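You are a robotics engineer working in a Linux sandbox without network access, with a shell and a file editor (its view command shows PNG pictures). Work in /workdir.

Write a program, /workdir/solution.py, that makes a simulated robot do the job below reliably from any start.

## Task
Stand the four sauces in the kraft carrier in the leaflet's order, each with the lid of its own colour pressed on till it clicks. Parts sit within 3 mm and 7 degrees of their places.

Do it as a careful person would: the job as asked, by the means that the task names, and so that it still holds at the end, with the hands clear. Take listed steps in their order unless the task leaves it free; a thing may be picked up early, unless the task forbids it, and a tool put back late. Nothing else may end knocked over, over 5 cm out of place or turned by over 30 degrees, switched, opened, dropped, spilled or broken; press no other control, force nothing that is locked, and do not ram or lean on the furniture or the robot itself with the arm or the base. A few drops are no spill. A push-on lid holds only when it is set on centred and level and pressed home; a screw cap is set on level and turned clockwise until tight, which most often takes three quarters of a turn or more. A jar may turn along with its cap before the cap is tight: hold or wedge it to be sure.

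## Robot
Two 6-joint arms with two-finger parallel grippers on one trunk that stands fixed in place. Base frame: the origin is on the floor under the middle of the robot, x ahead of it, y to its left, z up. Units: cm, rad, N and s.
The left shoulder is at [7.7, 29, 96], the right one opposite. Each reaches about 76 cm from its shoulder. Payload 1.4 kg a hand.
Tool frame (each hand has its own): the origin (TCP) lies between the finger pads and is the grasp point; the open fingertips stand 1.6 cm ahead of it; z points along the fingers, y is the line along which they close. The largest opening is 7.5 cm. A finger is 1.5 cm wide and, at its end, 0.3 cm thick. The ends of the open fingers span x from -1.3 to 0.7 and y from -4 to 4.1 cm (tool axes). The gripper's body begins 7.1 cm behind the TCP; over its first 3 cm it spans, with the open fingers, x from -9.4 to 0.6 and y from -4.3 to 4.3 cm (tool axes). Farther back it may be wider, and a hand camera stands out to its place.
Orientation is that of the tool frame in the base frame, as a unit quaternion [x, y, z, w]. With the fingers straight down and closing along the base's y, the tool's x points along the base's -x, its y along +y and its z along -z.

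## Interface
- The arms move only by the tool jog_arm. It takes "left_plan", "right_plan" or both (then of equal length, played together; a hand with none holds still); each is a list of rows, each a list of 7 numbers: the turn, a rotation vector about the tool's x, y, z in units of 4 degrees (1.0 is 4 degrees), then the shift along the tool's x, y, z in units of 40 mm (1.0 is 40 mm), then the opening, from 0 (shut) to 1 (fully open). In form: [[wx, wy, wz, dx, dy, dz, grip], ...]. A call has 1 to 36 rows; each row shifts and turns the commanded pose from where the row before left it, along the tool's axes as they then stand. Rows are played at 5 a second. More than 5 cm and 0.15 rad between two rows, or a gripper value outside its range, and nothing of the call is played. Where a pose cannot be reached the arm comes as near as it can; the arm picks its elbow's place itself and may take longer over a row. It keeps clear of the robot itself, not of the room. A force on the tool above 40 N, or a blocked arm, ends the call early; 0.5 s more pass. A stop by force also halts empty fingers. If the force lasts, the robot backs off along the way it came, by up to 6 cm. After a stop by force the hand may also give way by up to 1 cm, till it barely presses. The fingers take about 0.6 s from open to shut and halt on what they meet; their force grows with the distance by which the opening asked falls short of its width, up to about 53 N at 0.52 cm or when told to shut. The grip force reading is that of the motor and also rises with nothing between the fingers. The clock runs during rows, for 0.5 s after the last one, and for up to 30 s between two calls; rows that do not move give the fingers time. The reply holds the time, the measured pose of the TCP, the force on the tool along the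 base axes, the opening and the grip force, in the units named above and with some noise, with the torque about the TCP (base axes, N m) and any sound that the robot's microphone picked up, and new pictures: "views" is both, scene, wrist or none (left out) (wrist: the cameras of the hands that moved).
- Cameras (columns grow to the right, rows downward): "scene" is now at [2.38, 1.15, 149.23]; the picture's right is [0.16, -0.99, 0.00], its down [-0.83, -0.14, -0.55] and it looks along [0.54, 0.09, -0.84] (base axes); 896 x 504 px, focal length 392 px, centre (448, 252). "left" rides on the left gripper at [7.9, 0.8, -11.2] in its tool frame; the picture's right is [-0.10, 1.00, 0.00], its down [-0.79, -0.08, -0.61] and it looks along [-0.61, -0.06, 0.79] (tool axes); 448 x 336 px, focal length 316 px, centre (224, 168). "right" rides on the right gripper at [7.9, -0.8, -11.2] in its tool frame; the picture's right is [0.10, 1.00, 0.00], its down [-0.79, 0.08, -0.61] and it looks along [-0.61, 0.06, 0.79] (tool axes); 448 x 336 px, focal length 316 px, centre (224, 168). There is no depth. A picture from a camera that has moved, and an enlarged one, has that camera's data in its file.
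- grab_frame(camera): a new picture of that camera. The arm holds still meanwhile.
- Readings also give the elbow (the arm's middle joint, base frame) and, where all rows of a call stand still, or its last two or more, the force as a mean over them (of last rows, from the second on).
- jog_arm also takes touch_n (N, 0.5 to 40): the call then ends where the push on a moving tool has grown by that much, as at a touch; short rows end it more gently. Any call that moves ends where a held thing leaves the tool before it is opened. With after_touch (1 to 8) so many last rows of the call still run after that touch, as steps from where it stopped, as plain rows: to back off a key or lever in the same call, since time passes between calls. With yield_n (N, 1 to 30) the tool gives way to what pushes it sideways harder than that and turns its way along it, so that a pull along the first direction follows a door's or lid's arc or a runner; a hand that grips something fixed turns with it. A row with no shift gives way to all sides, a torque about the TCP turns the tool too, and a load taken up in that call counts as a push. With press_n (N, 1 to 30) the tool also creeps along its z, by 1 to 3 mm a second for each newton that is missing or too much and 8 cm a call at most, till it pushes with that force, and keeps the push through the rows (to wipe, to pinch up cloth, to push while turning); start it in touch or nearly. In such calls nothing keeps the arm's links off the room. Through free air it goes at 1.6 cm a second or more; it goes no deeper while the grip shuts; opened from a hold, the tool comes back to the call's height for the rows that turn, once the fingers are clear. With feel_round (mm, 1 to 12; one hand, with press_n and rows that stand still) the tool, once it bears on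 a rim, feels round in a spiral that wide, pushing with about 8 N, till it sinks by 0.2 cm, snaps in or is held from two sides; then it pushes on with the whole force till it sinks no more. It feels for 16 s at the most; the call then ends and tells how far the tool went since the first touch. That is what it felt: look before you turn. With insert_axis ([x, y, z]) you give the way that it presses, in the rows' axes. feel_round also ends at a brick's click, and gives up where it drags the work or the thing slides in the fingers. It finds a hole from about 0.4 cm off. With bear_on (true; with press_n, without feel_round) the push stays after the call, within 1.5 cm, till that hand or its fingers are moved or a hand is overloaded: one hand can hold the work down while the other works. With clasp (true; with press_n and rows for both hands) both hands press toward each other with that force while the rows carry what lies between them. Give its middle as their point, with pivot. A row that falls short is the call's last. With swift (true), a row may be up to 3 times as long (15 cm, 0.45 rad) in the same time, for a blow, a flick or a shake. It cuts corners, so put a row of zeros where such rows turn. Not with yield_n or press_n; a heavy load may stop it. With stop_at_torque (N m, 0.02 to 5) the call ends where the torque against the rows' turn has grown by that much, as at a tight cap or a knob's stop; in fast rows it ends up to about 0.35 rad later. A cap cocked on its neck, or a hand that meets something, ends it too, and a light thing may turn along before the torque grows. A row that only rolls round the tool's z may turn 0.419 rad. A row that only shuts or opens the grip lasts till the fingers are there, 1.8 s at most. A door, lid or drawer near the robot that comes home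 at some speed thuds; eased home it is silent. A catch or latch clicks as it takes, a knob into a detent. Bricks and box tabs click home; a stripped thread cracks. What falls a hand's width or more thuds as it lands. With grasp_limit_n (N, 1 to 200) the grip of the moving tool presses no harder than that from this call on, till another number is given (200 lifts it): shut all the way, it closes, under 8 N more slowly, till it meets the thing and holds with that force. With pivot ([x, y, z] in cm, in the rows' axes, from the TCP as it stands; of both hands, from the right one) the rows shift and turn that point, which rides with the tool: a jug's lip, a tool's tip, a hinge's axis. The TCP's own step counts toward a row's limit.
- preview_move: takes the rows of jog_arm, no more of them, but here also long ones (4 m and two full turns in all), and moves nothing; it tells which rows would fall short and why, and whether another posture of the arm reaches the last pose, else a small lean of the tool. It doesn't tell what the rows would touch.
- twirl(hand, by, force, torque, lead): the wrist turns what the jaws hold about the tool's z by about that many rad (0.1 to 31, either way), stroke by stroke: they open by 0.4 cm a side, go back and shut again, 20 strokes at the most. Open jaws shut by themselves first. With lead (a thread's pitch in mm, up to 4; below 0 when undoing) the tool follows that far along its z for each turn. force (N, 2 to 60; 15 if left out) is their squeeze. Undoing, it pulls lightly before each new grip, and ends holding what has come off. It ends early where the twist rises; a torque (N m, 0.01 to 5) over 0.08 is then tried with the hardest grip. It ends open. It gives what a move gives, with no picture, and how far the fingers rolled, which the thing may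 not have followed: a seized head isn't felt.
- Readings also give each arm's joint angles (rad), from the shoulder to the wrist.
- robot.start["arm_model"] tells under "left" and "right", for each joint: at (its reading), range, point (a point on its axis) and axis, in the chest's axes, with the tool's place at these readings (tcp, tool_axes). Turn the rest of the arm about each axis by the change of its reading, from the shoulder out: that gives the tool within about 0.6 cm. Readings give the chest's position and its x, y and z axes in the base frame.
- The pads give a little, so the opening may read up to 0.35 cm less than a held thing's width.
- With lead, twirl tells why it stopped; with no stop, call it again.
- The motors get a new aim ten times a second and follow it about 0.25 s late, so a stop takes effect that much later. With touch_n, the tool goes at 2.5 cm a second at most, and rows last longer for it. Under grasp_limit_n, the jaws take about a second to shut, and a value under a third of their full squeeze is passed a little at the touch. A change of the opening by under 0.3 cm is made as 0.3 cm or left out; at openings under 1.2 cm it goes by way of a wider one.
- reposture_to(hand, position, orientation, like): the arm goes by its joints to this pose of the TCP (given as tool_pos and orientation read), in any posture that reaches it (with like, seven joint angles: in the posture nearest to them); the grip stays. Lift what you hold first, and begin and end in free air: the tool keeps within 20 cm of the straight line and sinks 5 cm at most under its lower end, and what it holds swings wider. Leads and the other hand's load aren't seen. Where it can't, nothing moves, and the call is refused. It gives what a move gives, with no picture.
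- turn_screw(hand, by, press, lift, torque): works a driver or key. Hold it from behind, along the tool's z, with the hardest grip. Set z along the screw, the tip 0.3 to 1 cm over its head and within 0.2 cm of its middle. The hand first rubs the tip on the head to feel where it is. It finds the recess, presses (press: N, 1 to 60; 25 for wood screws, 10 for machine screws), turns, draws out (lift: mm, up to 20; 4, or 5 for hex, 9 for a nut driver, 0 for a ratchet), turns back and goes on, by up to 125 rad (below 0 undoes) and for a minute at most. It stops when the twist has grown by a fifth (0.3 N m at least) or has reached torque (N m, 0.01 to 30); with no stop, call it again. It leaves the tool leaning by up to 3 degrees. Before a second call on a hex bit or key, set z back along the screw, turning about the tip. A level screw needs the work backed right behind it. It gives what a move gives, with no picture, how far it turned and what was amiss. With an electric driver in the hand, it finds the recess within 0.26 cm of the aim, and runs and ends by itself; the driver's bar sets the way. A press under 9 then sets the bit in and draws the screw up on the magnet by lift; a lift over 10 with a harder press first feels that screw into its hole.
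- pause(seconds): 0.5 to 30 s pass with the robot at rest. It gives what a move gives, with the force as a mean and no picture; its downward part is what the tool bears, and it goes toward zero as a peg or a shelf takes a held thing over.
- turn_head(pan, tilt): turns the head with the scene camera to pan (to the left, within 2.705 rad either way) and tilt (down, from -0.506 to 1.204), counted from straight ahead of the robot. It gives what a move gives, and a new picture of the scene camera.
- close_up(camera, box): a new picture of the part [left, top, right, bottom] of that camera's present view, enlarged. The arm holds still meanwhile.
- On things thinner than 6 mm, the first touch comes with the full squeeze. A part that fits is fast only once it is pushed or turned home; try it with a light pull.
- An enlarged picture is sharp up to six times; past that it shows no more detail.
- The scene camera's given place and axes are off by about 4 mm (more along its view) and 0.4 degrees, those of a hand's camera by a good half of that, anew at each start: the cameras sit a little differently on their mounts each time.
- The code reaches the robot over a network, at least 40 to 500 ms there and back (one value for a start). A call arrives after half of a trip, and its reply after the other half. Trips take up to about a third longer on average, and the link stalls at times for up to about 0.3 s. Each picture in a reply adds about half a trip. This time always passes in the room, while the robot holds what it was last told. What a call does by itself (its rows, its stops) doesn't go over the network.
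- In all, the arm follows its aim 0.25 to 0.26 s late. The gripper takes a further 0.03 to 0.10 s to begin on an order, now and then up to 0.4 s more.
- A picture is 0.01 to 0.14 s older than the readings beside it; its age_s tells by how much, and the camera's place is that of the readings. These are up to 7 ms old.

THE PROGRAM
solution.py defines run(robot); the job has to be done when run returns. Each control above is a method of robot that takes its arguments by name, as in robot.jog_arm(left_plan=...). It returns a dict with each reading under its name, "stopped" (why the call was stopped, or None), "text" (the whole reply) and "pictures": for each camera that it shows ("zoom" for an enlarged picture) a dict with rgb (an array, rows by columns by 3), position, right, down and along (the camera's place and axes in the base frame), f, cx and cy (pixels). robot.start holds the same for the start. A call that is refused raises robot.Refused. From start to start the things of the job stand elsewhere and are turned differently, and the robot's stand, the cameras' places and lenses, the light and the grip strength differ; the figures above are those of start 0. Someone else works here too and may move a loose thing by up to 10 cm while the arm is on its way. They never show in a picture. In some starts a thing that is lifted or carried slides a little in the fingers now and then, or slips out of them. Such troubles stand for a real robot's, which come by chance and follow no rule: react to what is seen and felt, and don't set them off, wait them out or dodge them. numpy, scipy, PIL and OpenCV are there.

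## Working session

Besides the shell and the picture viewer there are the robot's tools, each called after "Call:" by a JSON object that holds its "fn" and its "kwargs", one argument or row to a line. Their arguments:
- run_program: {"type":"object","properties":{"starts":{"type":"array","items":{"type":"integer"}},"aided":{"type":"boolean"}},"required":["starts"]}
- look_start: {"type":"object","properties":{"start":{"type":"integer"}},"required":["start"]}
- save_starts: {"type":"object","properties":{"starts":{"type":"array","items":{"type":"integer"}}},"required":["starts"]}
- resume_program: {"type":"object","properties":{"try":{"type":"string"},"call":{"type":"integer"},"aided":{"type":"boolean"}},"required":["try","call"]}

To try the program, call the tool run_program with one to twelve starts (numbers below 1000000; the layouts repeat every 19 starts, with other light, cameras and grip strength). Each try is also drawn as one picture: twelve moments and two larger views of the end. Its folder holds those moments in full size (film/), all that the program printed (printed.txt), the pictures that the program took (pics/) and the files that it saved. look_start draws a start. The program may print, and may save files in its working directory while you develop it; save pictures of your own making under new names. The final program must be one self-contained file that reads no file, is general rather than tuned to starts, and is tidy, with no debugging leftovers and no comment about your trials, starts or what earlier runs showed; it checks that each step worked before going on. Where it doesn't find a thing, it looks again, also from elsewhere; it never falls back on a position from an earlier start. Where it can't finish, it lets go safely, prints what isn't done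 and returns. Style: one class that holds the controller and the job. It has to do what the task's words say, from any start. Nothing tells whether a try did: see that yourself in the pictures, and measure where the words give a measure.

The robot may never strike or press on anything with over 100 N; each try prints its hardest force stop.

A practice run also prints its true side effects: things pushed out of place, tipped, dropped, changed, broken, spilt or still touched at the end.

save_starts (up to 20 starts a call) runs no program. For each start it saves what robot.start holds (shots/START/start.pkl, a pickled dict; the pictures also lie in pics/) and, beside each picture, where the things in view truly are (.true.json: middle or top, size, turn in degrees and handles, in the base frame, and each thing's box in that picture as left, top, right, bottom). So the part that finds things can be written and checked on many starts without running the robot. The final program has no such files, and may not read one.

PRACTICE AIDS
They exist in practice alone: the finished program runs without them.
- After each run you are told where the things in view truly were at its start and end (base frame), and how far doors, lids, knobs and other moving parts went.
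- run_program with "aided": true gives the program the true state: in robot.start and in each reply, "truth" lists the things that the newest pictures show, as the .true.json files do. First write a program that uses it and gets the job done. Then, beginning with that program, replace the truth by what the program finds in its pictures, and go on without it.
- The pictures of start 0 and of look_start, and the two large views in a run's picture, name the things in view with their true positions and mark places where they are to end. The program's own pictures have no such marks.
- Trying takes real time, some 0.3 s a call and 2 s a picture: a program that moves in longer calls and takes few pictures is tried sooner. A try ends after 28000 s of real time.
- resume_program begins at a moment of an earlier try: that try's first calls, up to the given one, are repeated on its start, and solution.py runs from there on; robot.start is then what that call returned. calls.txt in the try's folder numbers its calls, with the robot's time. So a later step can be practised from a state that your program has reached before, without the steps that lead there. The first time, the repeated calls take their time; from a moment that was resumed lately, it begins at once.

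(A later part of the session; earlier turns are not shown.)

```bash
cd /workdir; ls dev; cat dev/build.sh; cat dev/rep.sh; wc -l dev/p*.py solution.py
```

```text
base0.py
build.sh
cases.py
core.py
core_prev.py
dev_tail.py
e1.py
e2.py
e3.py
e4.py
e5.py
e6.py
e7.py
e8.py
ed.py
final_v018.py
final_v024.py
final_v025.py
kin.py
p1_head.py
p2_vision.bak
p2_vision.py
p3_survey.py
p4_arm.py
p4_arm_v013.py
p5_job.py
p5_job_v013.py
p5_job_v016.py
rep.sh
replay.py
see.py
sheet.py
t1.py
t10.py
t11.py
t12.py
t13.py
t14.py
t15.py
t16.py
t17.py
t18.py
t19.py
t2.py
t20.py
t21.py
t22.py
t23.py
t24.py
t25.py
t26.py
t27.py
t28.py
t29.py
t3.py
t30.py
t31.py
t32.py
t33.py
t34.py
t35.py
t36.py
t37.py
t38.py
t39.py
t4.py
t40.py
t41.py
t42.py
t43.py
t44.py
t45.py
t5.py
t6.py
t7.py
t8.py
t9.py
vis0.py
#!/bin/bash
cd /workdir/dev; cat p1_head.py p2_vision.py p3_survey.py p4_arm.py p5_job.py > core.py
if [ -n "$1" ]; then cat core.py dev_tail.py $1 > ../solution.py; else cp core.py ../solution.py; fi
python3 -m py_compile ../solution.py
#!/bin/bash
cd /workdir/runs; for d in $1_start*; do echo "== $d  snaps $(grep -c "'snap'" $d/printed.txt) $(grep -o 't=[0-9]*' $d/printed.txt | tail -1)"; grep -E "SLIP|Trouble|!!|Error|press False|SLID |LEFT \[\(|PLAN none|not done" $d/printed.txt | grep -v -e "{'heard': 'snap'}" -e 'None {.stops so far' | head -${3:-25} | cut -c1-${2:-170}; grep TRUE $d/printed.txt | tail -1 | sed 's/ | /\n/g' | grep -vE "z(78.0|79.4) t[01]$" ; done
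   119 dev/p1_head.py
   222 dev/p2_vision.py
   157 dev/p3_survey.py
   115 dev/p4_arm.py
    81 dev/p4_arm_v013.py
   694 dev/p5_job.py
   613 dev/p5_job_v013.py
   648 dev/p5_job_v016.py
  1417 solution.py
  4066 total
```

```bash
cd /workdir/dev; cat p1_head.py p2_vision.py
```

```text
"""Stand four sauce cups in the kraft carrier in the leaflet's order and press their lids on.

The head camera reads the leaflet and finds the things. The arms' readings are some millimetres
and degrees off, so every grasp and every setting down is lined up in the hand camera's pictures,
by fitting the known shapes to their edges. Lengths are in cm, angles in rad, forces in N.
"""
import itertools
from collections import namedtuple

import cv2
import numpy as np
from scipy.ndimage import gaussian_filter1d, maximum_filter
from scipy.spatial.transform import Rotation

UP = np.array([0.0, 0.0, 1.0])
DEG = np.pi / 180

# The things. A cup's origin is the middle of its rim, a lid's the middle of its lower edge and
# the carrier's the middle of its top face. Rings are (radius, height).
TABLE = 76.0
TRAY_HALF, TRAY_FLOOR, TRAY_RIM = 9.0, 0.4, 0.8
CARRIER_HALF, CARRIER_HEIGHT = np.array([12.75, 3.3]), 2.0
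POCKETS, WEB, WALL = np.array([-9.3, -3.1, 3.1, 9.3]), 2.1, 1.25
CUP_HEIGHT, LID_HEIGHT = 3.4, 1.0
RADIUS, FOOT = {"cup": 2.3, "lid": 2.5}, {"cup": CUP_HEIGHT, "lid": 0.0}
SEAT_HEIGHT = {"cup": 1.7, "lid": 0.9}
EDGE_RINGS = {"cup": [(2.07, -0.22), (2.14, 0.0)], "squeezed cup": [(2.02, -0.22), (2.09, 0.0)],
              "lid": [(2.5, 0.0), (2.5, 0.92), (2.42, 1.0)], "pocket": [(2.07, -0.12), (2.18, 0.0)]}
LID_SHOULDER = (2.48, 0.94)
BODY_RINGS = {"cup": [(1.8, -CUP_HEIGHT), (2.3, 0.0)], "lid": [(2.5, 0.0), (2.5, LID_HEIGHT)]}
COLOURS = ("red", "yellow", "green", "black")
TINTS = {"red": (0.7, -0.5, -0.2), "yellow": (0.3, 0.4, -0.7), "green": (-0.4, 1.0, -0.6),
         "black": (-0.33, -0.34, -0.33), "bright": (0.33, 0.34, 0.33),
         "kraft": (1.0, 0.3, -1.3), "no kraft": (-1.0, -0.3, 1.3)}

# The hand, in tool axes: a finger's corners as (x, thickness, z), the body's front face and the
# camera's outer end.
FINGER = np.array([(0.7, 0.3, 1.6), (-0.6, 0.3, 1.6), (0.7, 1.5, -3.0), (0.7, 3.0, -6.5),
                   (-7.0, 3.0, -6.5), (-6.2, 1.2, -4.2)])
PALM = np.array([(x, y, z) for x in (-9.4, 0.6) for y in (-6.0, 6.0) for z in (-6.3, -8.0)])
BULK = np.vstack([PALM, (10.2, 0.0, -11.2)])
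FULL_OPENING = 7.5

Pose = namedtuple("Pose", "p R")
View = namedtuple("View", "rgb shades origin axes f centre free")
Fit = namedtuple("Fit", "pose share seen")
Seated = namedtuple("Seated", "kind colour shift")
Load = namedtuple("Load", "kind colour grasp source bearings")


# ---------------------------------------------------------------- geometry

def turn(vector):
    """Rotation matrix of a rotation vector."""
    return cv2.Rodrigues(np.asarray(vector, float))[0]


def turn_vector(matrix):
    return Rotation.from_matrix(matrix).as_rotvec()


def upright(position, yaw=0.0):
    return Pose(np.asarray(position, float), turn(yaw * UP))


def lifted(pose, height):
    return Pose(pose.p + height * UP, pose.R)


def yaw_of(vector):
    return np.arctan2(vector[1], vector[0])


def wrapped(angle, period=2 * np.pi):
    return (angle + period / 2) % period - period / 2


def lean_of(R):
    return np.arccos(np.clip(R[2, 2], -1, 1))


def placed(pose, points):
    return np.asarray(points, float) @ pose.R.T + pose.p


def relative(frame, pose):
    return Pose(frame.R.T @ (pose.p - frame.p), frame.R.T @ pose.R)


def composed(frame, pose):
    return Pose(placed(frame, pose.p), frame.R @ pose.R)


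def compass(count):
    angles = np.arange(count) * 2 * np.pi / count
    return np.c_[np.cos(angles), np.sin(angles), np.zeros(count)]


def rectangle(half):
    return np.array([(-1, -1, 0), (1, -1, 0), (1, 1, 0), (-1, 1, 0)]) * [*half, 0]


def body_points(kind, pose):
    return placed(pose, np.vstack([compass(24) * r + z * UP for r, z in BODY_RINGS[kind]]))


def seat_of(carrier, kind, pocket, shift=(0, 0)):
    return composed(carrier, upright([POCKETS[pocket] + shift[0], shift[1], SEAT_HEIGHT[kind]]))


def outside_box(pose, half, points):
    """How far points lie outside a rectangle on the table; negative inside it."""
    beyond = np.abs((np.asarray(points) - pose.p) @ pose.R)[..., :2] - half
    return np.linalg.norm(np.maximum(beyond, 0), axis=-1) + np.minimum(beyond.max(axis=-1), 0)


CARRIER_BOX = np.vstack([rectangle(CARRIER_HALF), rectangle(CARRIER_HALF) - CARRIER_HEIGHT * UP])
CARRIER_RIM = np.vstack([np.linspace(a, b, 12)
                         for a, b in itertools.combinations(rectangle(CARRIER_HALF), 2)])

# ---------------------------------------------------------------- pictures

def make_view(picture):
    """A picture with its camera; the colours are scaled so that the pale table reads 1."""
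    rgb = picture["rgb"].astype(np.float32)
    pixels = rgb[::4, ::4].reshape(-1, 3)
    pixels = pixels[np.ptp(pixels, axis=1) < 0.3 * pixels.max(axis=1) + 1]
    level = pixels.mean(axis=1)
    low, high = np.percentile(level, [65, 92])
    white = np.median(pixels[(level >= low) & (level <= high)], axis=0) + 1
    axes = Rotation.from_matrix(np.c_[picture["right"], picture["down"], picture["along"]])
    shades = cv2.medianBlur(np.log(rgb / white + 0.15), 5)
    return View(rgb / white, shades, np.array(picture["position"], float),
                axes.as_matrix(), picture["f"], np.array([picture["cx"], picture["cy"]]) - 0.5,
                np.pad(np.ones(np.subtract(rgb.shape[:2], 6), np.uint8), 3))


def project(view, points):
    local = (points - view.origin) @ view.axes
    return view.centre + view.f * local[..., :2] / np.maximum(local[..., 2:], 0.5)


def sample(image, pixels):
    """Values of an image at pixels given as an array [a, b, 2]; zero outside it."""
    pixels = np.clip(pixels, -9, 9999).astype(np.float32)
    return cv2.remap(image, pixels, None, cv2.INTER_LINEAR)


def in_sight(view, points):
    return sample(view.free, project(view, points)[None])[0] > 0


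def hidden(view, bodies, margin=0.2):
    """The view with convex bodies, each given by its corners, masked out."""
    free = view.free.copy()
    for corners in bodies:
        hull = cv2.convexHull(np.round(project(view, corners)).astype(np.int32))
        width = 2 * margin * view.f / np.linalg.norm(corners.mean(axis=0) - view.origin)
        cv2.fillConvexPoly(free, hull, 0)
        cv2.polylines(free, [hull], True, 0, int(width) + 1)
    return view._replace(free=free)


def likeness(rgb, colour):
    """How much each pixel has of a colour, from 0 to 1."""
    r, g, b = np.moveaxis(rgb, -1, 0)
    top = rgb.max(axis=-1) + 0.03
    if colour == "red":
        value = (r - np.maximum(g, b) - np.maximum(g - b, 0)) / top / 0.5
    elif colour == "yellow":
        value = ((np.minimum(r, g) - b - np.abs(r - 1.2 * g)) / top - 0.15) / 0.35
    elif colour == "green":
        value = (g - np.maximum(r, b)) / top / 0.3
    elif colour == "black":
        value = np.minimum((0.7 - top) / 0.35, (0.5 - np.ptp(rgb, axis=-1) / top) / 0.25)
    else:
        value = np.minimum.reduce([((r - b) / top - 0.17) / 0.12, (0.8 - (r - b) / top) / 0.1,
                                   (g - b) / top / 0.1, (r - g) / top / 0.08])
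    return np.clip(value, 0, 1).astype(np.float32)


# An outline is what a thing's edges look like from an eye given in the thing's own frame: points,
# their tangents (the thing lies to their left) and the tint that falls off across each edge,
# followed by how much a change of any other tint counts there.

def round_outline(kind, colour, offset=(0, 0, 0), count=72):
    radii, heights = np.array(EDGE_RINGS[kind]).T
    outward = compass(count)

    def outline(eye):
        eye = eye - offset
        scale = eye[2] / np.maximum(eye[2] - heights, 0.1)
        extent = np.outer(outward @ eye, 1 - scale) + radii * scale
        ring = extent.argmax(axis=1) if kind == "lid" else extent.argmin(axis=1)
        points = outward * radii[ring, None] + np.outer(heights[ring], UP)
        shoulder = outward[(outward @ eye > 0.3 * eye[2]) & (kind == "lid")]
        points = np.vstack([points, shoulder * LID_SHOULDER[0] + LID_SHOULDER[1] * UP])
        tints = np.array([TINTS[colour]] * count + [TINTS["bright"]] * len(shoulder))
        tints = np.c_[tints, np.full(len(tints), 0.3 if kind == "lid" else 0.0)]
        return points + offset, np.cross(UP, np.vstack([outward, shoulder])), tints
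    return outline


def carrier_outline(contents):
    """The carrier with what it holds, given as {pocket: Seated}."""
    corners = rectangle(CARRIER_HALF)
    rounds = [round_outline(kind, colour, (POCKETS[k] + dx, dy, SEAT_HEIGHT[kind]), 40)
              for k, (kind, colour, (dx, dy)) in contents.items()]
    rounds += [round_outline("pocket", "no kraft" if k in contents else "black", (x, 0, 0), 40)
               for k, x in enumerate(POCKETS)]

    def outline(eye):
        parts = [thing(eye) for thing in rounds]
        for a, b in zip(corners, np.roll(corners, -1, axis=0)):
            count = int(np.linalg.norm(b - a) / 0.4)
            along = (b - a) / np.linalg.norm(b - a)
            side = a + np.outer((np.arange(count) + 0.5) / count, b - a)
            faces_eye = (eye - a) @ np.cross(along, UP) > 0
            parts.append((side - faces_eye * CARRIER_HEIGHT * UP, np.tile(along, (count, 1)),
                          np.tile((*TINTS["kraft"], 0), (count, 1))))
        points, tangents, tints = map(np.vstack, zip(*parts))
        owners = np.repeat(range(len(parts)), [len(part[0]) for part in parts])
        shown = np.ones(len(points), bool)
        for owner, (k, (kind, _, _)) in enumerate(contents.items()):
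            for height in (0.6, 1.0, 1.4, 1.9):
                rays = points + (eye - points) * (height - points[:, 2:]) / (eye[2] - points[:, 2:])
                covered = np.hypot(rays[:, 0] - POCKETS[k], rays[:, 1]) < RADIUS[kind] + 0.15
                shown &= ~covered | (owners == owner) | (points[:, 2] > height)
        return points[shown], tangents[shown], tints[shown]
    return outline


def traced(view, outline, pose):
    """An outline's points, with their outward normals in the picture and their tints."""
    points, tangents, tints = outline(pose.R.T @ (view.origin - pose.p))
    points = placed(pose, points)
    step = project(view, points + 0.01 * tangents @ pose.R.T) - project(view, points)
    step /= np.linalg.norm(step, axis=1, keepdims=True) + 1e-9
    return points, np.c_[-step[:, 1], step[:, 0]], tints


def search(view, outline, pose, span, yaws, step=0.2):
    """Poses round the given one whose outlines lie on edges, the best first."""
    ray = pose.p - view.origin
    blur = max(0.5 * step * view.f / np.linalg.norm(ray), 0.8)
    soft = cv2.GaussianBlur(view.shades, (0, 0), blur)
    slopes = [cv2.Sobel(soft, -1, *order) * blur / 8 for order in ((1, 0), (0, 1))]
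    ray /= np.linalg.norm(ray)
    ticks = step * np.arange(-np.ceil(span / step), np.ceil(span / step) + 1)
    shifts = np.array(list(itertools.product(ticks, ticks))) @ np.cross(ray, view.axes.T[:2])
    found = []
    for yaw, depth in itertools.product(yaws, np.linspace(-0.7, 0.7, 3 + 2 * (span > 1)) * span):
        moved = Pose(pose.p + depth * ray, turn(yaw * UP) @ pose.R)
        points, normals, tints = (part[::2] for part in traced(view, outline, moved))
        pixels = project(view, points + shifts[:, None])
        fall = -sum(np.sum(sample(slope, pixels) * tints[:, :3], axis=2) * normal
                    for slope, normal in zip(slopes, normals.T))
        free = sample(view.free, pixels)
        evidence = np.clip(fall / (np.abs(fall) + 0.05), -0.2, 1) * free
        scores = evidence.sum(axis=1) / (free.sum(axis=1) + 0.2 * len(points))
        scores -= 0.01 * np.linalg.norm(shifts, axis=1)
        found.append((scores.max(), Pose(moved.p + shifts[scores.argmax()], moved.R)))
    return [pose for _, pose in sorted(found, key=lambda item: -item[0])]


def find_edges(view, pixels, normals, tints, reach):
    """Along each normal: how far off the tint falls most steeply, and whether that is an edge."""
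    steps = np.arange(-np.ceil(reach) - 2, np.ceil(reach) + 2.1, 0.5)
    line = pixels[:, None] + steps[:, None] * normals[:, None]
    across = np.c_[-normals[:, 1], normals[:, 0]][:, None]
    shades = sum(sample(view.shades, line + k * across) for k in (-2, -1, 0, 1, 2)) / 5
    slopes = -gaussian_filter1d(shades, 1.8, axis=1, order=1)
    fall = np.maximum(np.sum(slopes * tints[:, None, :3], axis=2),
                      np.linalg.norm(slopes, axis=2) * tints[:, 3:])
    merit = fall * sample(view.free, line) / (1 + (steps / (1.5 * reach)) ** 2)
    rows, k = np.arange(len(pixels)), merit[:, 4:-4].argmax(axis=1) + 4
    before, peak, after = fall[rows, k - 1], fall[rows, k], fall[rows, k + 1]
    fine = np.clip(0.5 * (before - after) / np.minimum(before - 2 * peak + after, -1e-9), -1, 1)
    sharp = (peak > 0.01) & (peak >= np.maximum(before, after))
    return steps[k] + 0.5 * fine, sharp


def refine(view, outline, pose, expected, doubt, reaches=(0.4, 0.25, 0.15, 0.1)):
    """Fit a pose to the edges near its outline.

    The expected pose counts too, with a doubt given as (sideways, in height, in lean, in yaw).
    The fit tells the share of the visible outline that lies on edges, and how much is visible.
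    """
    firmness = 1 / np.repeat(doubt, [2, 1, 2, 1]) ** 2
    per_cm = view.f / np.linalg.norm(pose.p - view.origin)
    grain = max(0.025, 0.5 / per_cm)
    for reach in reaches:
        points, normals, tints = traced(view, outline, pose)
        seen = in_sight(view, points)
        if seen.sum() < 8:
            return Fit(pose, 0.0, 0.0)
        points, normals = points[seen], normals[seen]
        pixels = project(view, points)
        offsets, sharp = find_edges(view, pixels, normals, tints[seen], max(reach * per_cm, 1.5))
        edges, local = pixels + offsets[:, None] * normals, (points - pose.p) @ pose.R
        for width in np.geomspace(max(reach, grain), max(reach / 3, grain), 5):
            points = placed(pose, local)
            pixels = project(view, points)
            depth = (points - view.origin) @ view.axes[:, 2]
            miss = np.sum((pixels - edges) * normals, axis=1) * depth / view.f
            pull = np.c_[normals, -np.sum(normals * (pixels - view.centre), axis=1) / view.f]
            pull = pull @ view.axes.T
            jacobian = np.c_[pull, np.cross(points - pose.p, pull)]
            weighted = jacobian.T * sharp / (1 + (miss / width) ** 2) ** 2 * 0.3 / grain ** 2
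            off = np.r_[pose.p - expected.p, turn_vector(pose.R @ expected.R.T)]
            change = -np.linalg.solve(weighted @ jacobian + np.diag(firmness),
                                      weighted @ miss + firmness * off)
            pose = Pose(pose.p + change[:3], turn(change[3:]) @ pose.R)
    return Fit(pose, np.mean(sharp & (np.abs(miss) < 2 * grain)), seen.mean())


def locate(view, outline, expected, span, doubt, yaws=(0,)):
    """The best fit of an outline within a span of where it is expected."""
    guesses = [expected] + search(view, outline, expected, span, yaws)[:6]
    fits = [refine(view, outline, guess, expected, doubt) for guess in guesses]
    return max(fits, key=lambda fit: fit.share * fit.seen / (fit.seen + 0.1))


def support(fit):
    """How much a fit's visible outline speaks for it, less what speaks against it."""
    return fit.seen * (fit.share - 0.4)


def colour_of(view, kind, pose):
    """The colour of a cup's sauce or of a lid's top, or None."""
    top = EDGE_RINGS[kind][0 if kind == "cup" else -1][1]
    points = placed(pose, np.vstack([compass(24) * r for r in (0.6, 1.2, 1.7)]) + top * UP)
    points = points[in_sight(view, points)]
    if len(points) < 6:
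        return None
    rgb = sample(view.rgb, project(view, points)[None])[0]
    amounts = {colour: np.percentile(likeness(rgb, colour), 75) for colour in COLOURS}
    amounts["black"] *= 0.6
    colour = max(amounts, key=amounts.get)
    return colour if amounts[colour] > 0.2 else None
```

```bash
cd /workdir/dev; cat p3_survey.py p4_arm.py
```

```text
# ---------------------------------------------------------------- the table from the head camera

CELL = 0.25
TABLE_X, TABLE_Y = np.arange(8, 76, CELL), np.arange(-62, 54, CELL)


def from_above(view, height):
    """The work area at a height, as a map with rows along x and columns along y."""
    x, y = np.meshgrid(TABLE_X, TABLE_Y, indexing="ij")
    return sample(view.rgb, project(view, np.dstack([x, y, np.full_like(x, height)])))


def stencil(half, yaw=0.0):
    """The coordinates of the cells round a point, in axes turned by yaw."""
    ticks = np.arange(-half, half + CELL / 2, CELL)
    x, y = np.meshgrid(ticks, ticks, indexing="ij")
    return x * np.cos(yaw) + y * np.sin(yaw), y * np.cos(yaw) - x * np.sin(yaw)


def contrast(image, inside, outside):
    return cv2.filter2D(image, -1, (inside / inside.sum() - outside / outside.sum()))


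def peaks(scores, least, apart):
    """The cells of a map's peaks, the highest first."""
    tops = (scores == maximum_filter(scores, int(apart / CELL) + 1)) & (scores > least)
    return np.argwhere(tops)[np.argsort(-scores[tops])]


def spot_carrier(view):
    """Rough poses of kraft bars of the carrier's size with no kraft round them, the best first."""
    kraft = likeness(from_above(view, TABLE + CARRIER_HEIGHT - 0.5), "kraft")
    yaws, scores = np.arange(0, 180, 6) * DEG, []
    for yaw in yaws:
        x, y = stencil(16, yaw)
        beyond = np.maximum(np.abs(x) - CARRIER_HALF[0], np.abs(y) - CARRIER_HALF[1])
        solid = (beyond < 0) & (np.hypot(x[..., None] - POCKETS, y[..., None]).min(axis=2) > 2.2)
        scores.append(contrast(kraft, solid, (beyond > 0.6) & (beyond < 2.5)))
    best = yaws[np.argmax(scores, axis=0)]
    return [upright([TABLE_X[row], TABLE_Y[column], TABLE + CARRIER_HEIGHT], best[row, column])
            for row, column in peaks(np.max(scores, axis=0), 0.2, 12)]


def spot_colour(view, colour):
    """The rough places of patches of a colour that stand out all round, the clearest first."""
    above = from_above(view, TABLE + 2.3)
    steps = np.round(compass(12)[:, :2] * 3.4 / CELL).astype(int)
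    tinted = np.log(above + 0.15) @ np.float32(TINTS[colour])
    inside, soft = (cv2.GaussianBlur(tinted, (0, 0), blur / CELL) for blur in (1.0, 0.3))
    falls = np.sort([inside - np.roll(soft, step, (0, 1)) for step in steps], axis=0)
    scores = falls[1:5].mean(axis=0) * cv2.blur(likeness(above, colour), (11, 11))
    return [np.array([TABLE_X[row], TABLE_Y[column], TABLE + 2.3])
            for row, column in peaks(scores, 0.08, 3)]


def behind_spot(view, kind, spot, rise, R):
    """The pose of a thing that shows as a patch of colour, if it stands so high over the table."""
    middle = np.mean([z for _, z in EDGE_RINGS[kind]])
    ray = spot - view.origin
    ray *= (TABLE + rise + FOOT[kind] + middle - view.origin[2]) / ray[2]
    return Pose(view.origin + ray - middle * R[:, 2], R)


def loose_thing(view, colour, spot):
    """Whether a patch of colour is a cup or a lid, or neither (None), and its pose."""
    fits = {kind: locate(view, round_outline(kind, colour),
                         behind_spot(view, kind, spot, TRAY_FLOOR, np.eye(3)), 1.0,
                         (2.0, 0.3, 0.3 * DEG, 0.001)) for kind in RADIUS}
    kind = max(fits, key=lambda kind: fits[kind].share)
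    fit = fits[kind]
    clear = fit.share > 0.44 and fit.seen > 0.45 and colour_of(view, kind, fit.pose) == colour
    return kind if clear else None, upright(fit.pose.p)


def askew_thing(view, kind, colour, spot):
    """The best fit to a patch of colour of a thing that may lean, or lie on top of others."""
    leans = np.vstack([np.zeros(3), compass(6) * 15 * DEG, compass(8) * 30 * DEG])
    outline, fits = round_outline(kind, colour), []
    for rise, lean in itertools.product((0.5, 3.0), leans):
        pose = behind_spot(view, kind, spot, rise, turn(lean))
        fits.append(refine(view, outline, search(view, outline, pose, 1.0, [0])[0], pose,
                           (2.0, 0.7, 8 * DEG, 0.001)))
    return max(fits, key=support)


def seated_thing(view, carrier, pocket):
    """What sits on top in a pocket, centred and level, or None."""
    best = (0.35, None)
    for kind in RADIUS:
        seat = seat_of(carrier, kind, pocket)
        colour = colour_of(view, kind, seat)
        if colour:
            fit = refine(view, round_outline(kind, colour), seat, seat, (0.3, 0.05, DEG, 0.001))
            shift = relative(seat, fit.pose).p[:2]
            if fit.share > best[0] and np.linalg.norm(shift) < 0.3:
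                best = (fit.share, Seated(kind, colour, tuple(shift)))
    return best[1]


def spot_tray(view, contents):
    """The pose of the square tray round some things: its four rims all have to show."""
    grey = cv2.GaussianBlur(np.log(from_above(view, TABLE + TRAY_RIM).mean(axis=2) + 0.1),
                            (0, 0), 0.7)
    slopes = np.array([cv2.Sobel(grey, -1, 0, 1), cv2.Sobel(grey, -1, 1, 0)]) / 8
    middle = np.median(contents, axis=0)
    ticks = np.arange(-4, 4.1, CELL)
    centres = np.array([(x, y) for x in ticks for y in ticks]) + middle[:2]
    best = (-1, None)
    for yaw in np.arange(0, 90, 2) * DEG:
        sides = []
        for outward in compass(4)[:, :2] @ turn(yaw * UP)[:2, :2].T:
            along = np.array([-outward[1], outward[0]])
            across = np.abs(np.tensordot(outward, slopes, 1))
            edge = across / (across + 2 * np.abs(np.tensordot(along, slopes, 1)) + 0.03)
            rim = (TRAY_HALF - 0.2) * outward + np.outer(np.linspace(-7.5, 7.5, 24), along)
            cells = (centres[:, None] + rim - [TABLE_X[0], TABLE_Y[0]]) / CELL
            edge = cv2.blur(edge.astype(np.float32), (3, 3))
            sides.append(sample(edge, cells[..., ::-1]).mean(axis=1))
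        scores = np.prod(sides, axis=0)
        if scores.max() > best[0]:
            best = (scores.max(), upright([*centres[scores.argmax()], TABLE], yaw))
    return best[1]


def spot_table_edge(view, inside):
    """The x of the table's near edge, going from x = inside toward the dark floor."""
    strip = from_above(view, TABLE)[:, np.abs(TABLE_Y) < 14].max(axis=2)
    level = gaussian_filter1d(np.median(strip, axis=1), 2)
    top = np.median(level[(TABLE_X > inside - 2) & (TABLE_X < inside + 10)])
    dark = TABLE_X[(level < 0.55 * top) & (TABLE_X < inside)]
    return min(dark.max() + 2.0, inside) if len(dark) else inside


def read_order(view):
    """The colours, left to right, of the largest even row of four discs on the leaflet."""
    maps = {colour: likeness(view.rgb, colour) for colour in COLOURS}
    discs = {}
    for colour in ("red", "green"):
        _, _, boxes, middles = cv2.connectedComponentsWithStats((maps[colour] > 0.5).view(np.uint8))
        discs[colour] = [(middle, w) for (_, _, w, h, area), middle in zip(boxes[1:], middles[1:])
                         if w > 6 and 0.6 < h / w < 1.3 and area > 0.6 * w * h]
    spots = np.vstack([compass(8)[:, :2] * r for r in (0.12, 0.25)])
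    best = (0, None)
    for (red, width), (green, other) in itertools.product(discs["red"], discs["green"]):
        for order in itertools.permutations(COLOURS):
            pitch = (green - red) / (order.index("green") - order.index("red"))
            if not (1.05 < pitch[0] / width < 1.6 and abs(pitch[1]) < 0.4 * pitch[0]
                    and 0.75 < other / width < 1.33):
                continue
            match = min(sample(maps[colour], (red + (k - order.index("red")) * pitch
                                              + width * spots)[None]).mean()
                        for k, colour in enumerate(order))
            if match > 0.45 and match * width > best[0]:
                best = (match * width, order)
    return best[1]


# ---------------------------------------------------------------- the arm's model

JOINTS = [0, 1, 3, 4, 5, 6]
JOINT_MARGIN = np.array([(0.06, 0.1, 0.25, 0.06, 0.1, 0.1), (-0.06, -0.1, -0.1, -0.06, -0.1, -0.1)])
PLAN_RESERVE = np.array([0.05, 0.05, 0.47, 0.06, 0.1, 0.1])
FRICTION = np.array([0.008, 0.033, 0.013, 0.021, 0.017, 0.016])
BACKLASH = np.array([0.0034, 0.002, 0.001, 0.001, 0.0027, 0.002])
STIFFNESS = np.array([8000.0, 8000.0, 8000.0, 1000.0, 1000.0, 1000.0])
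BODY_FRONT = 17.5

# Where a thing is taken: the point of the tool, and that point's height over the thing's origin.
GRASP = {"cup": (np.array([-0.3, 0, 0.5]), 0.0), "lid": (np.array([0.15, 0, 1.25]), 0.5)}
LEANS = np.array([10, 15, 20, 25, 30]) * DEG

Chain = namedtuple("Chain", "rest low high points axes tool")


def make_chain(start, hand):
    model = start["arm_model"][hand]
    chest = Pose(np.array(start["chest position"]), np.array(start["chest axes"]).T)
    rest, limits, points, axes = (np.array(model[key])[JOINTS]
                                  for key in ("at", "range", "point", "axis"))
    axes = axes / np.linalg.norm(axes, axis=1, keepdims=True)
    tool = Pose(np.array(model["tcp"]),
                Rotation.from_matrix(np.array(model["tool_axes"]).T).as_matrix())
    low, high = limits.T + JOINT_MARGIN
    return Chain(rest, low, high, placed(chest, points), axes @ chest.R.T, composed(chest, tool))


def forward(chain, angles):
    """The tool's pose, and how it moves and turns with each joint."""
    link, points, axes = upright([0, 0, 0]), [], []
    for point, axis, angle in zip(chain.points, chain.axes, angles - chain.rest):
        point, axis = placed(link, point), link.R @ axis
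        R = turn(axis * angle)
        link = Pose(R @ (link.p - point) + point, R @ link.R)
        points.append(point)
        axes.append(axis)
    tool = composed(link, chain.tool)
    return tool, np.vstack([np.cross(axes, tool.p - points).T, np.transpose(axes)])


def inverse(chain, goal, angles):
    """Joint angles near the given ones for a goal; at a joint's limit, the axes give way first."""
    scale = np.array([1, 1, 1, 4, 4, 4])
    for _ in range(30):
        tool, jacobian = forward(chain, angles)
        miss = np.r_[goal.p - tool.p, turn_vector(goal.R @ tool.R.T)] * scale
        jacobian = jacobian * scale[:, None]
        jacobian *= np.where(jacobian.T @ miss < 0, angles > chain.low, angles < chain.high)
        change = np.linalg.solve(jacobian.T @ jacobian + 0.1 * np.eye(6), jacobian.T @ miss)
        size = np.abs(change).max()
        angles = np.clip(angles + change * 0.3 / max(size, 0.3), chain.low, chain.high)
        if size < 1e-4:
            break
    return angles


def give_of(chain, angles):
    """How far the joints' commands have to go on for each newton of a downward push."""
    return -forward(chain, angles)[1][2] / STIFFNESS


def reaches(chain, goals, push=0):
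    """Whether an arm gets to some poses with ease and can push down there, clear of the body."""
    swing = yaw_of(goals[0].p - chain.points[0]) * chain.axes[0, 2]
    angles = np.array([swing, 0.6, 1.4, 0.9, 1.57, 0])
    for goal in goals:
        angles = inverse(chain, goal, angles)
        commands = np.array([angles, angles + push * give_of(chain, angles)])
        tool, pushing = (forward(chain, command)[0] for command in commands)
        if (np.linalg.norm(tool.p - goal.p) > 0.05 or placed(pushing, BULK)[:, 0].min() < BODY_FRONT
                or np.any(np.minimum(commands - chain.low, chain.high - commands) < PLAN_RESERVE)):
            return False
    return True


def tool_axes(heading, lean):
    """Fingers down and closing level; their tips lean toward the heading, away from the camera."""
    return turn(heading * UP) @ turn([0, np.pi - lean, 0])


def grasp_pose(kind, pose, R):
    point, height = GRASP[kind]
    return Pose(placed(pose, height * UP) - R @ point, R)


def finger_tips(opening):
    """Points on the outsides of the fingers' last two centimetres."""
    return np.array([(x, side * (opening / 2 + 0.3 + 0.26 * back), 1.6 - back)
                     for back in np.linspace(0, 2, 5) for side in (-1, 1)
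                     for x in np.linspace(0.7, -0.6 - back, 4)])


def carrier_opening(width):
    return min(width + 3.0, FULL_OPENING)


def carrier_holds(contents):
    """Ways to hold the carrier, the handiest first: the tool's pose on it and the width held.

    The fingers take it by an empty pocket's side wall or by the web between two such pockets.
    Across its whole width they have little room, so only a full carrier is taken that way.
    """
    empty = [x for k, x in enumerate(POCKETS) if k not in contents]
    spots = [(x, side * (CARRIER_HALF[1] - WALL / 2), 0, WALL) for x in empty for side in (-1, 1)]
    spots += [((a + b) / 2, 0, np.pi / 2, WEB) for a, b in zip(empty, empty[1:]) if b - a < 7]
    spots = spots or [(x, 0, 0, 2 * CARRIER_HALF[1]) for x in (0, *POCKETS)]
    spots.sort(key=lambda spot: abs(spot[0]))
    holds = []
    for lean, (x, y, heading, width), about in itertools.product(LEANS, spots, (0, np.pi)):
        R = tool_axes(heading + about, lean)
        holds.append((Pose(np.array([x, y, -0.8]) - R @ [-0.1, 0, 1.6], R), width))
    return holds
```

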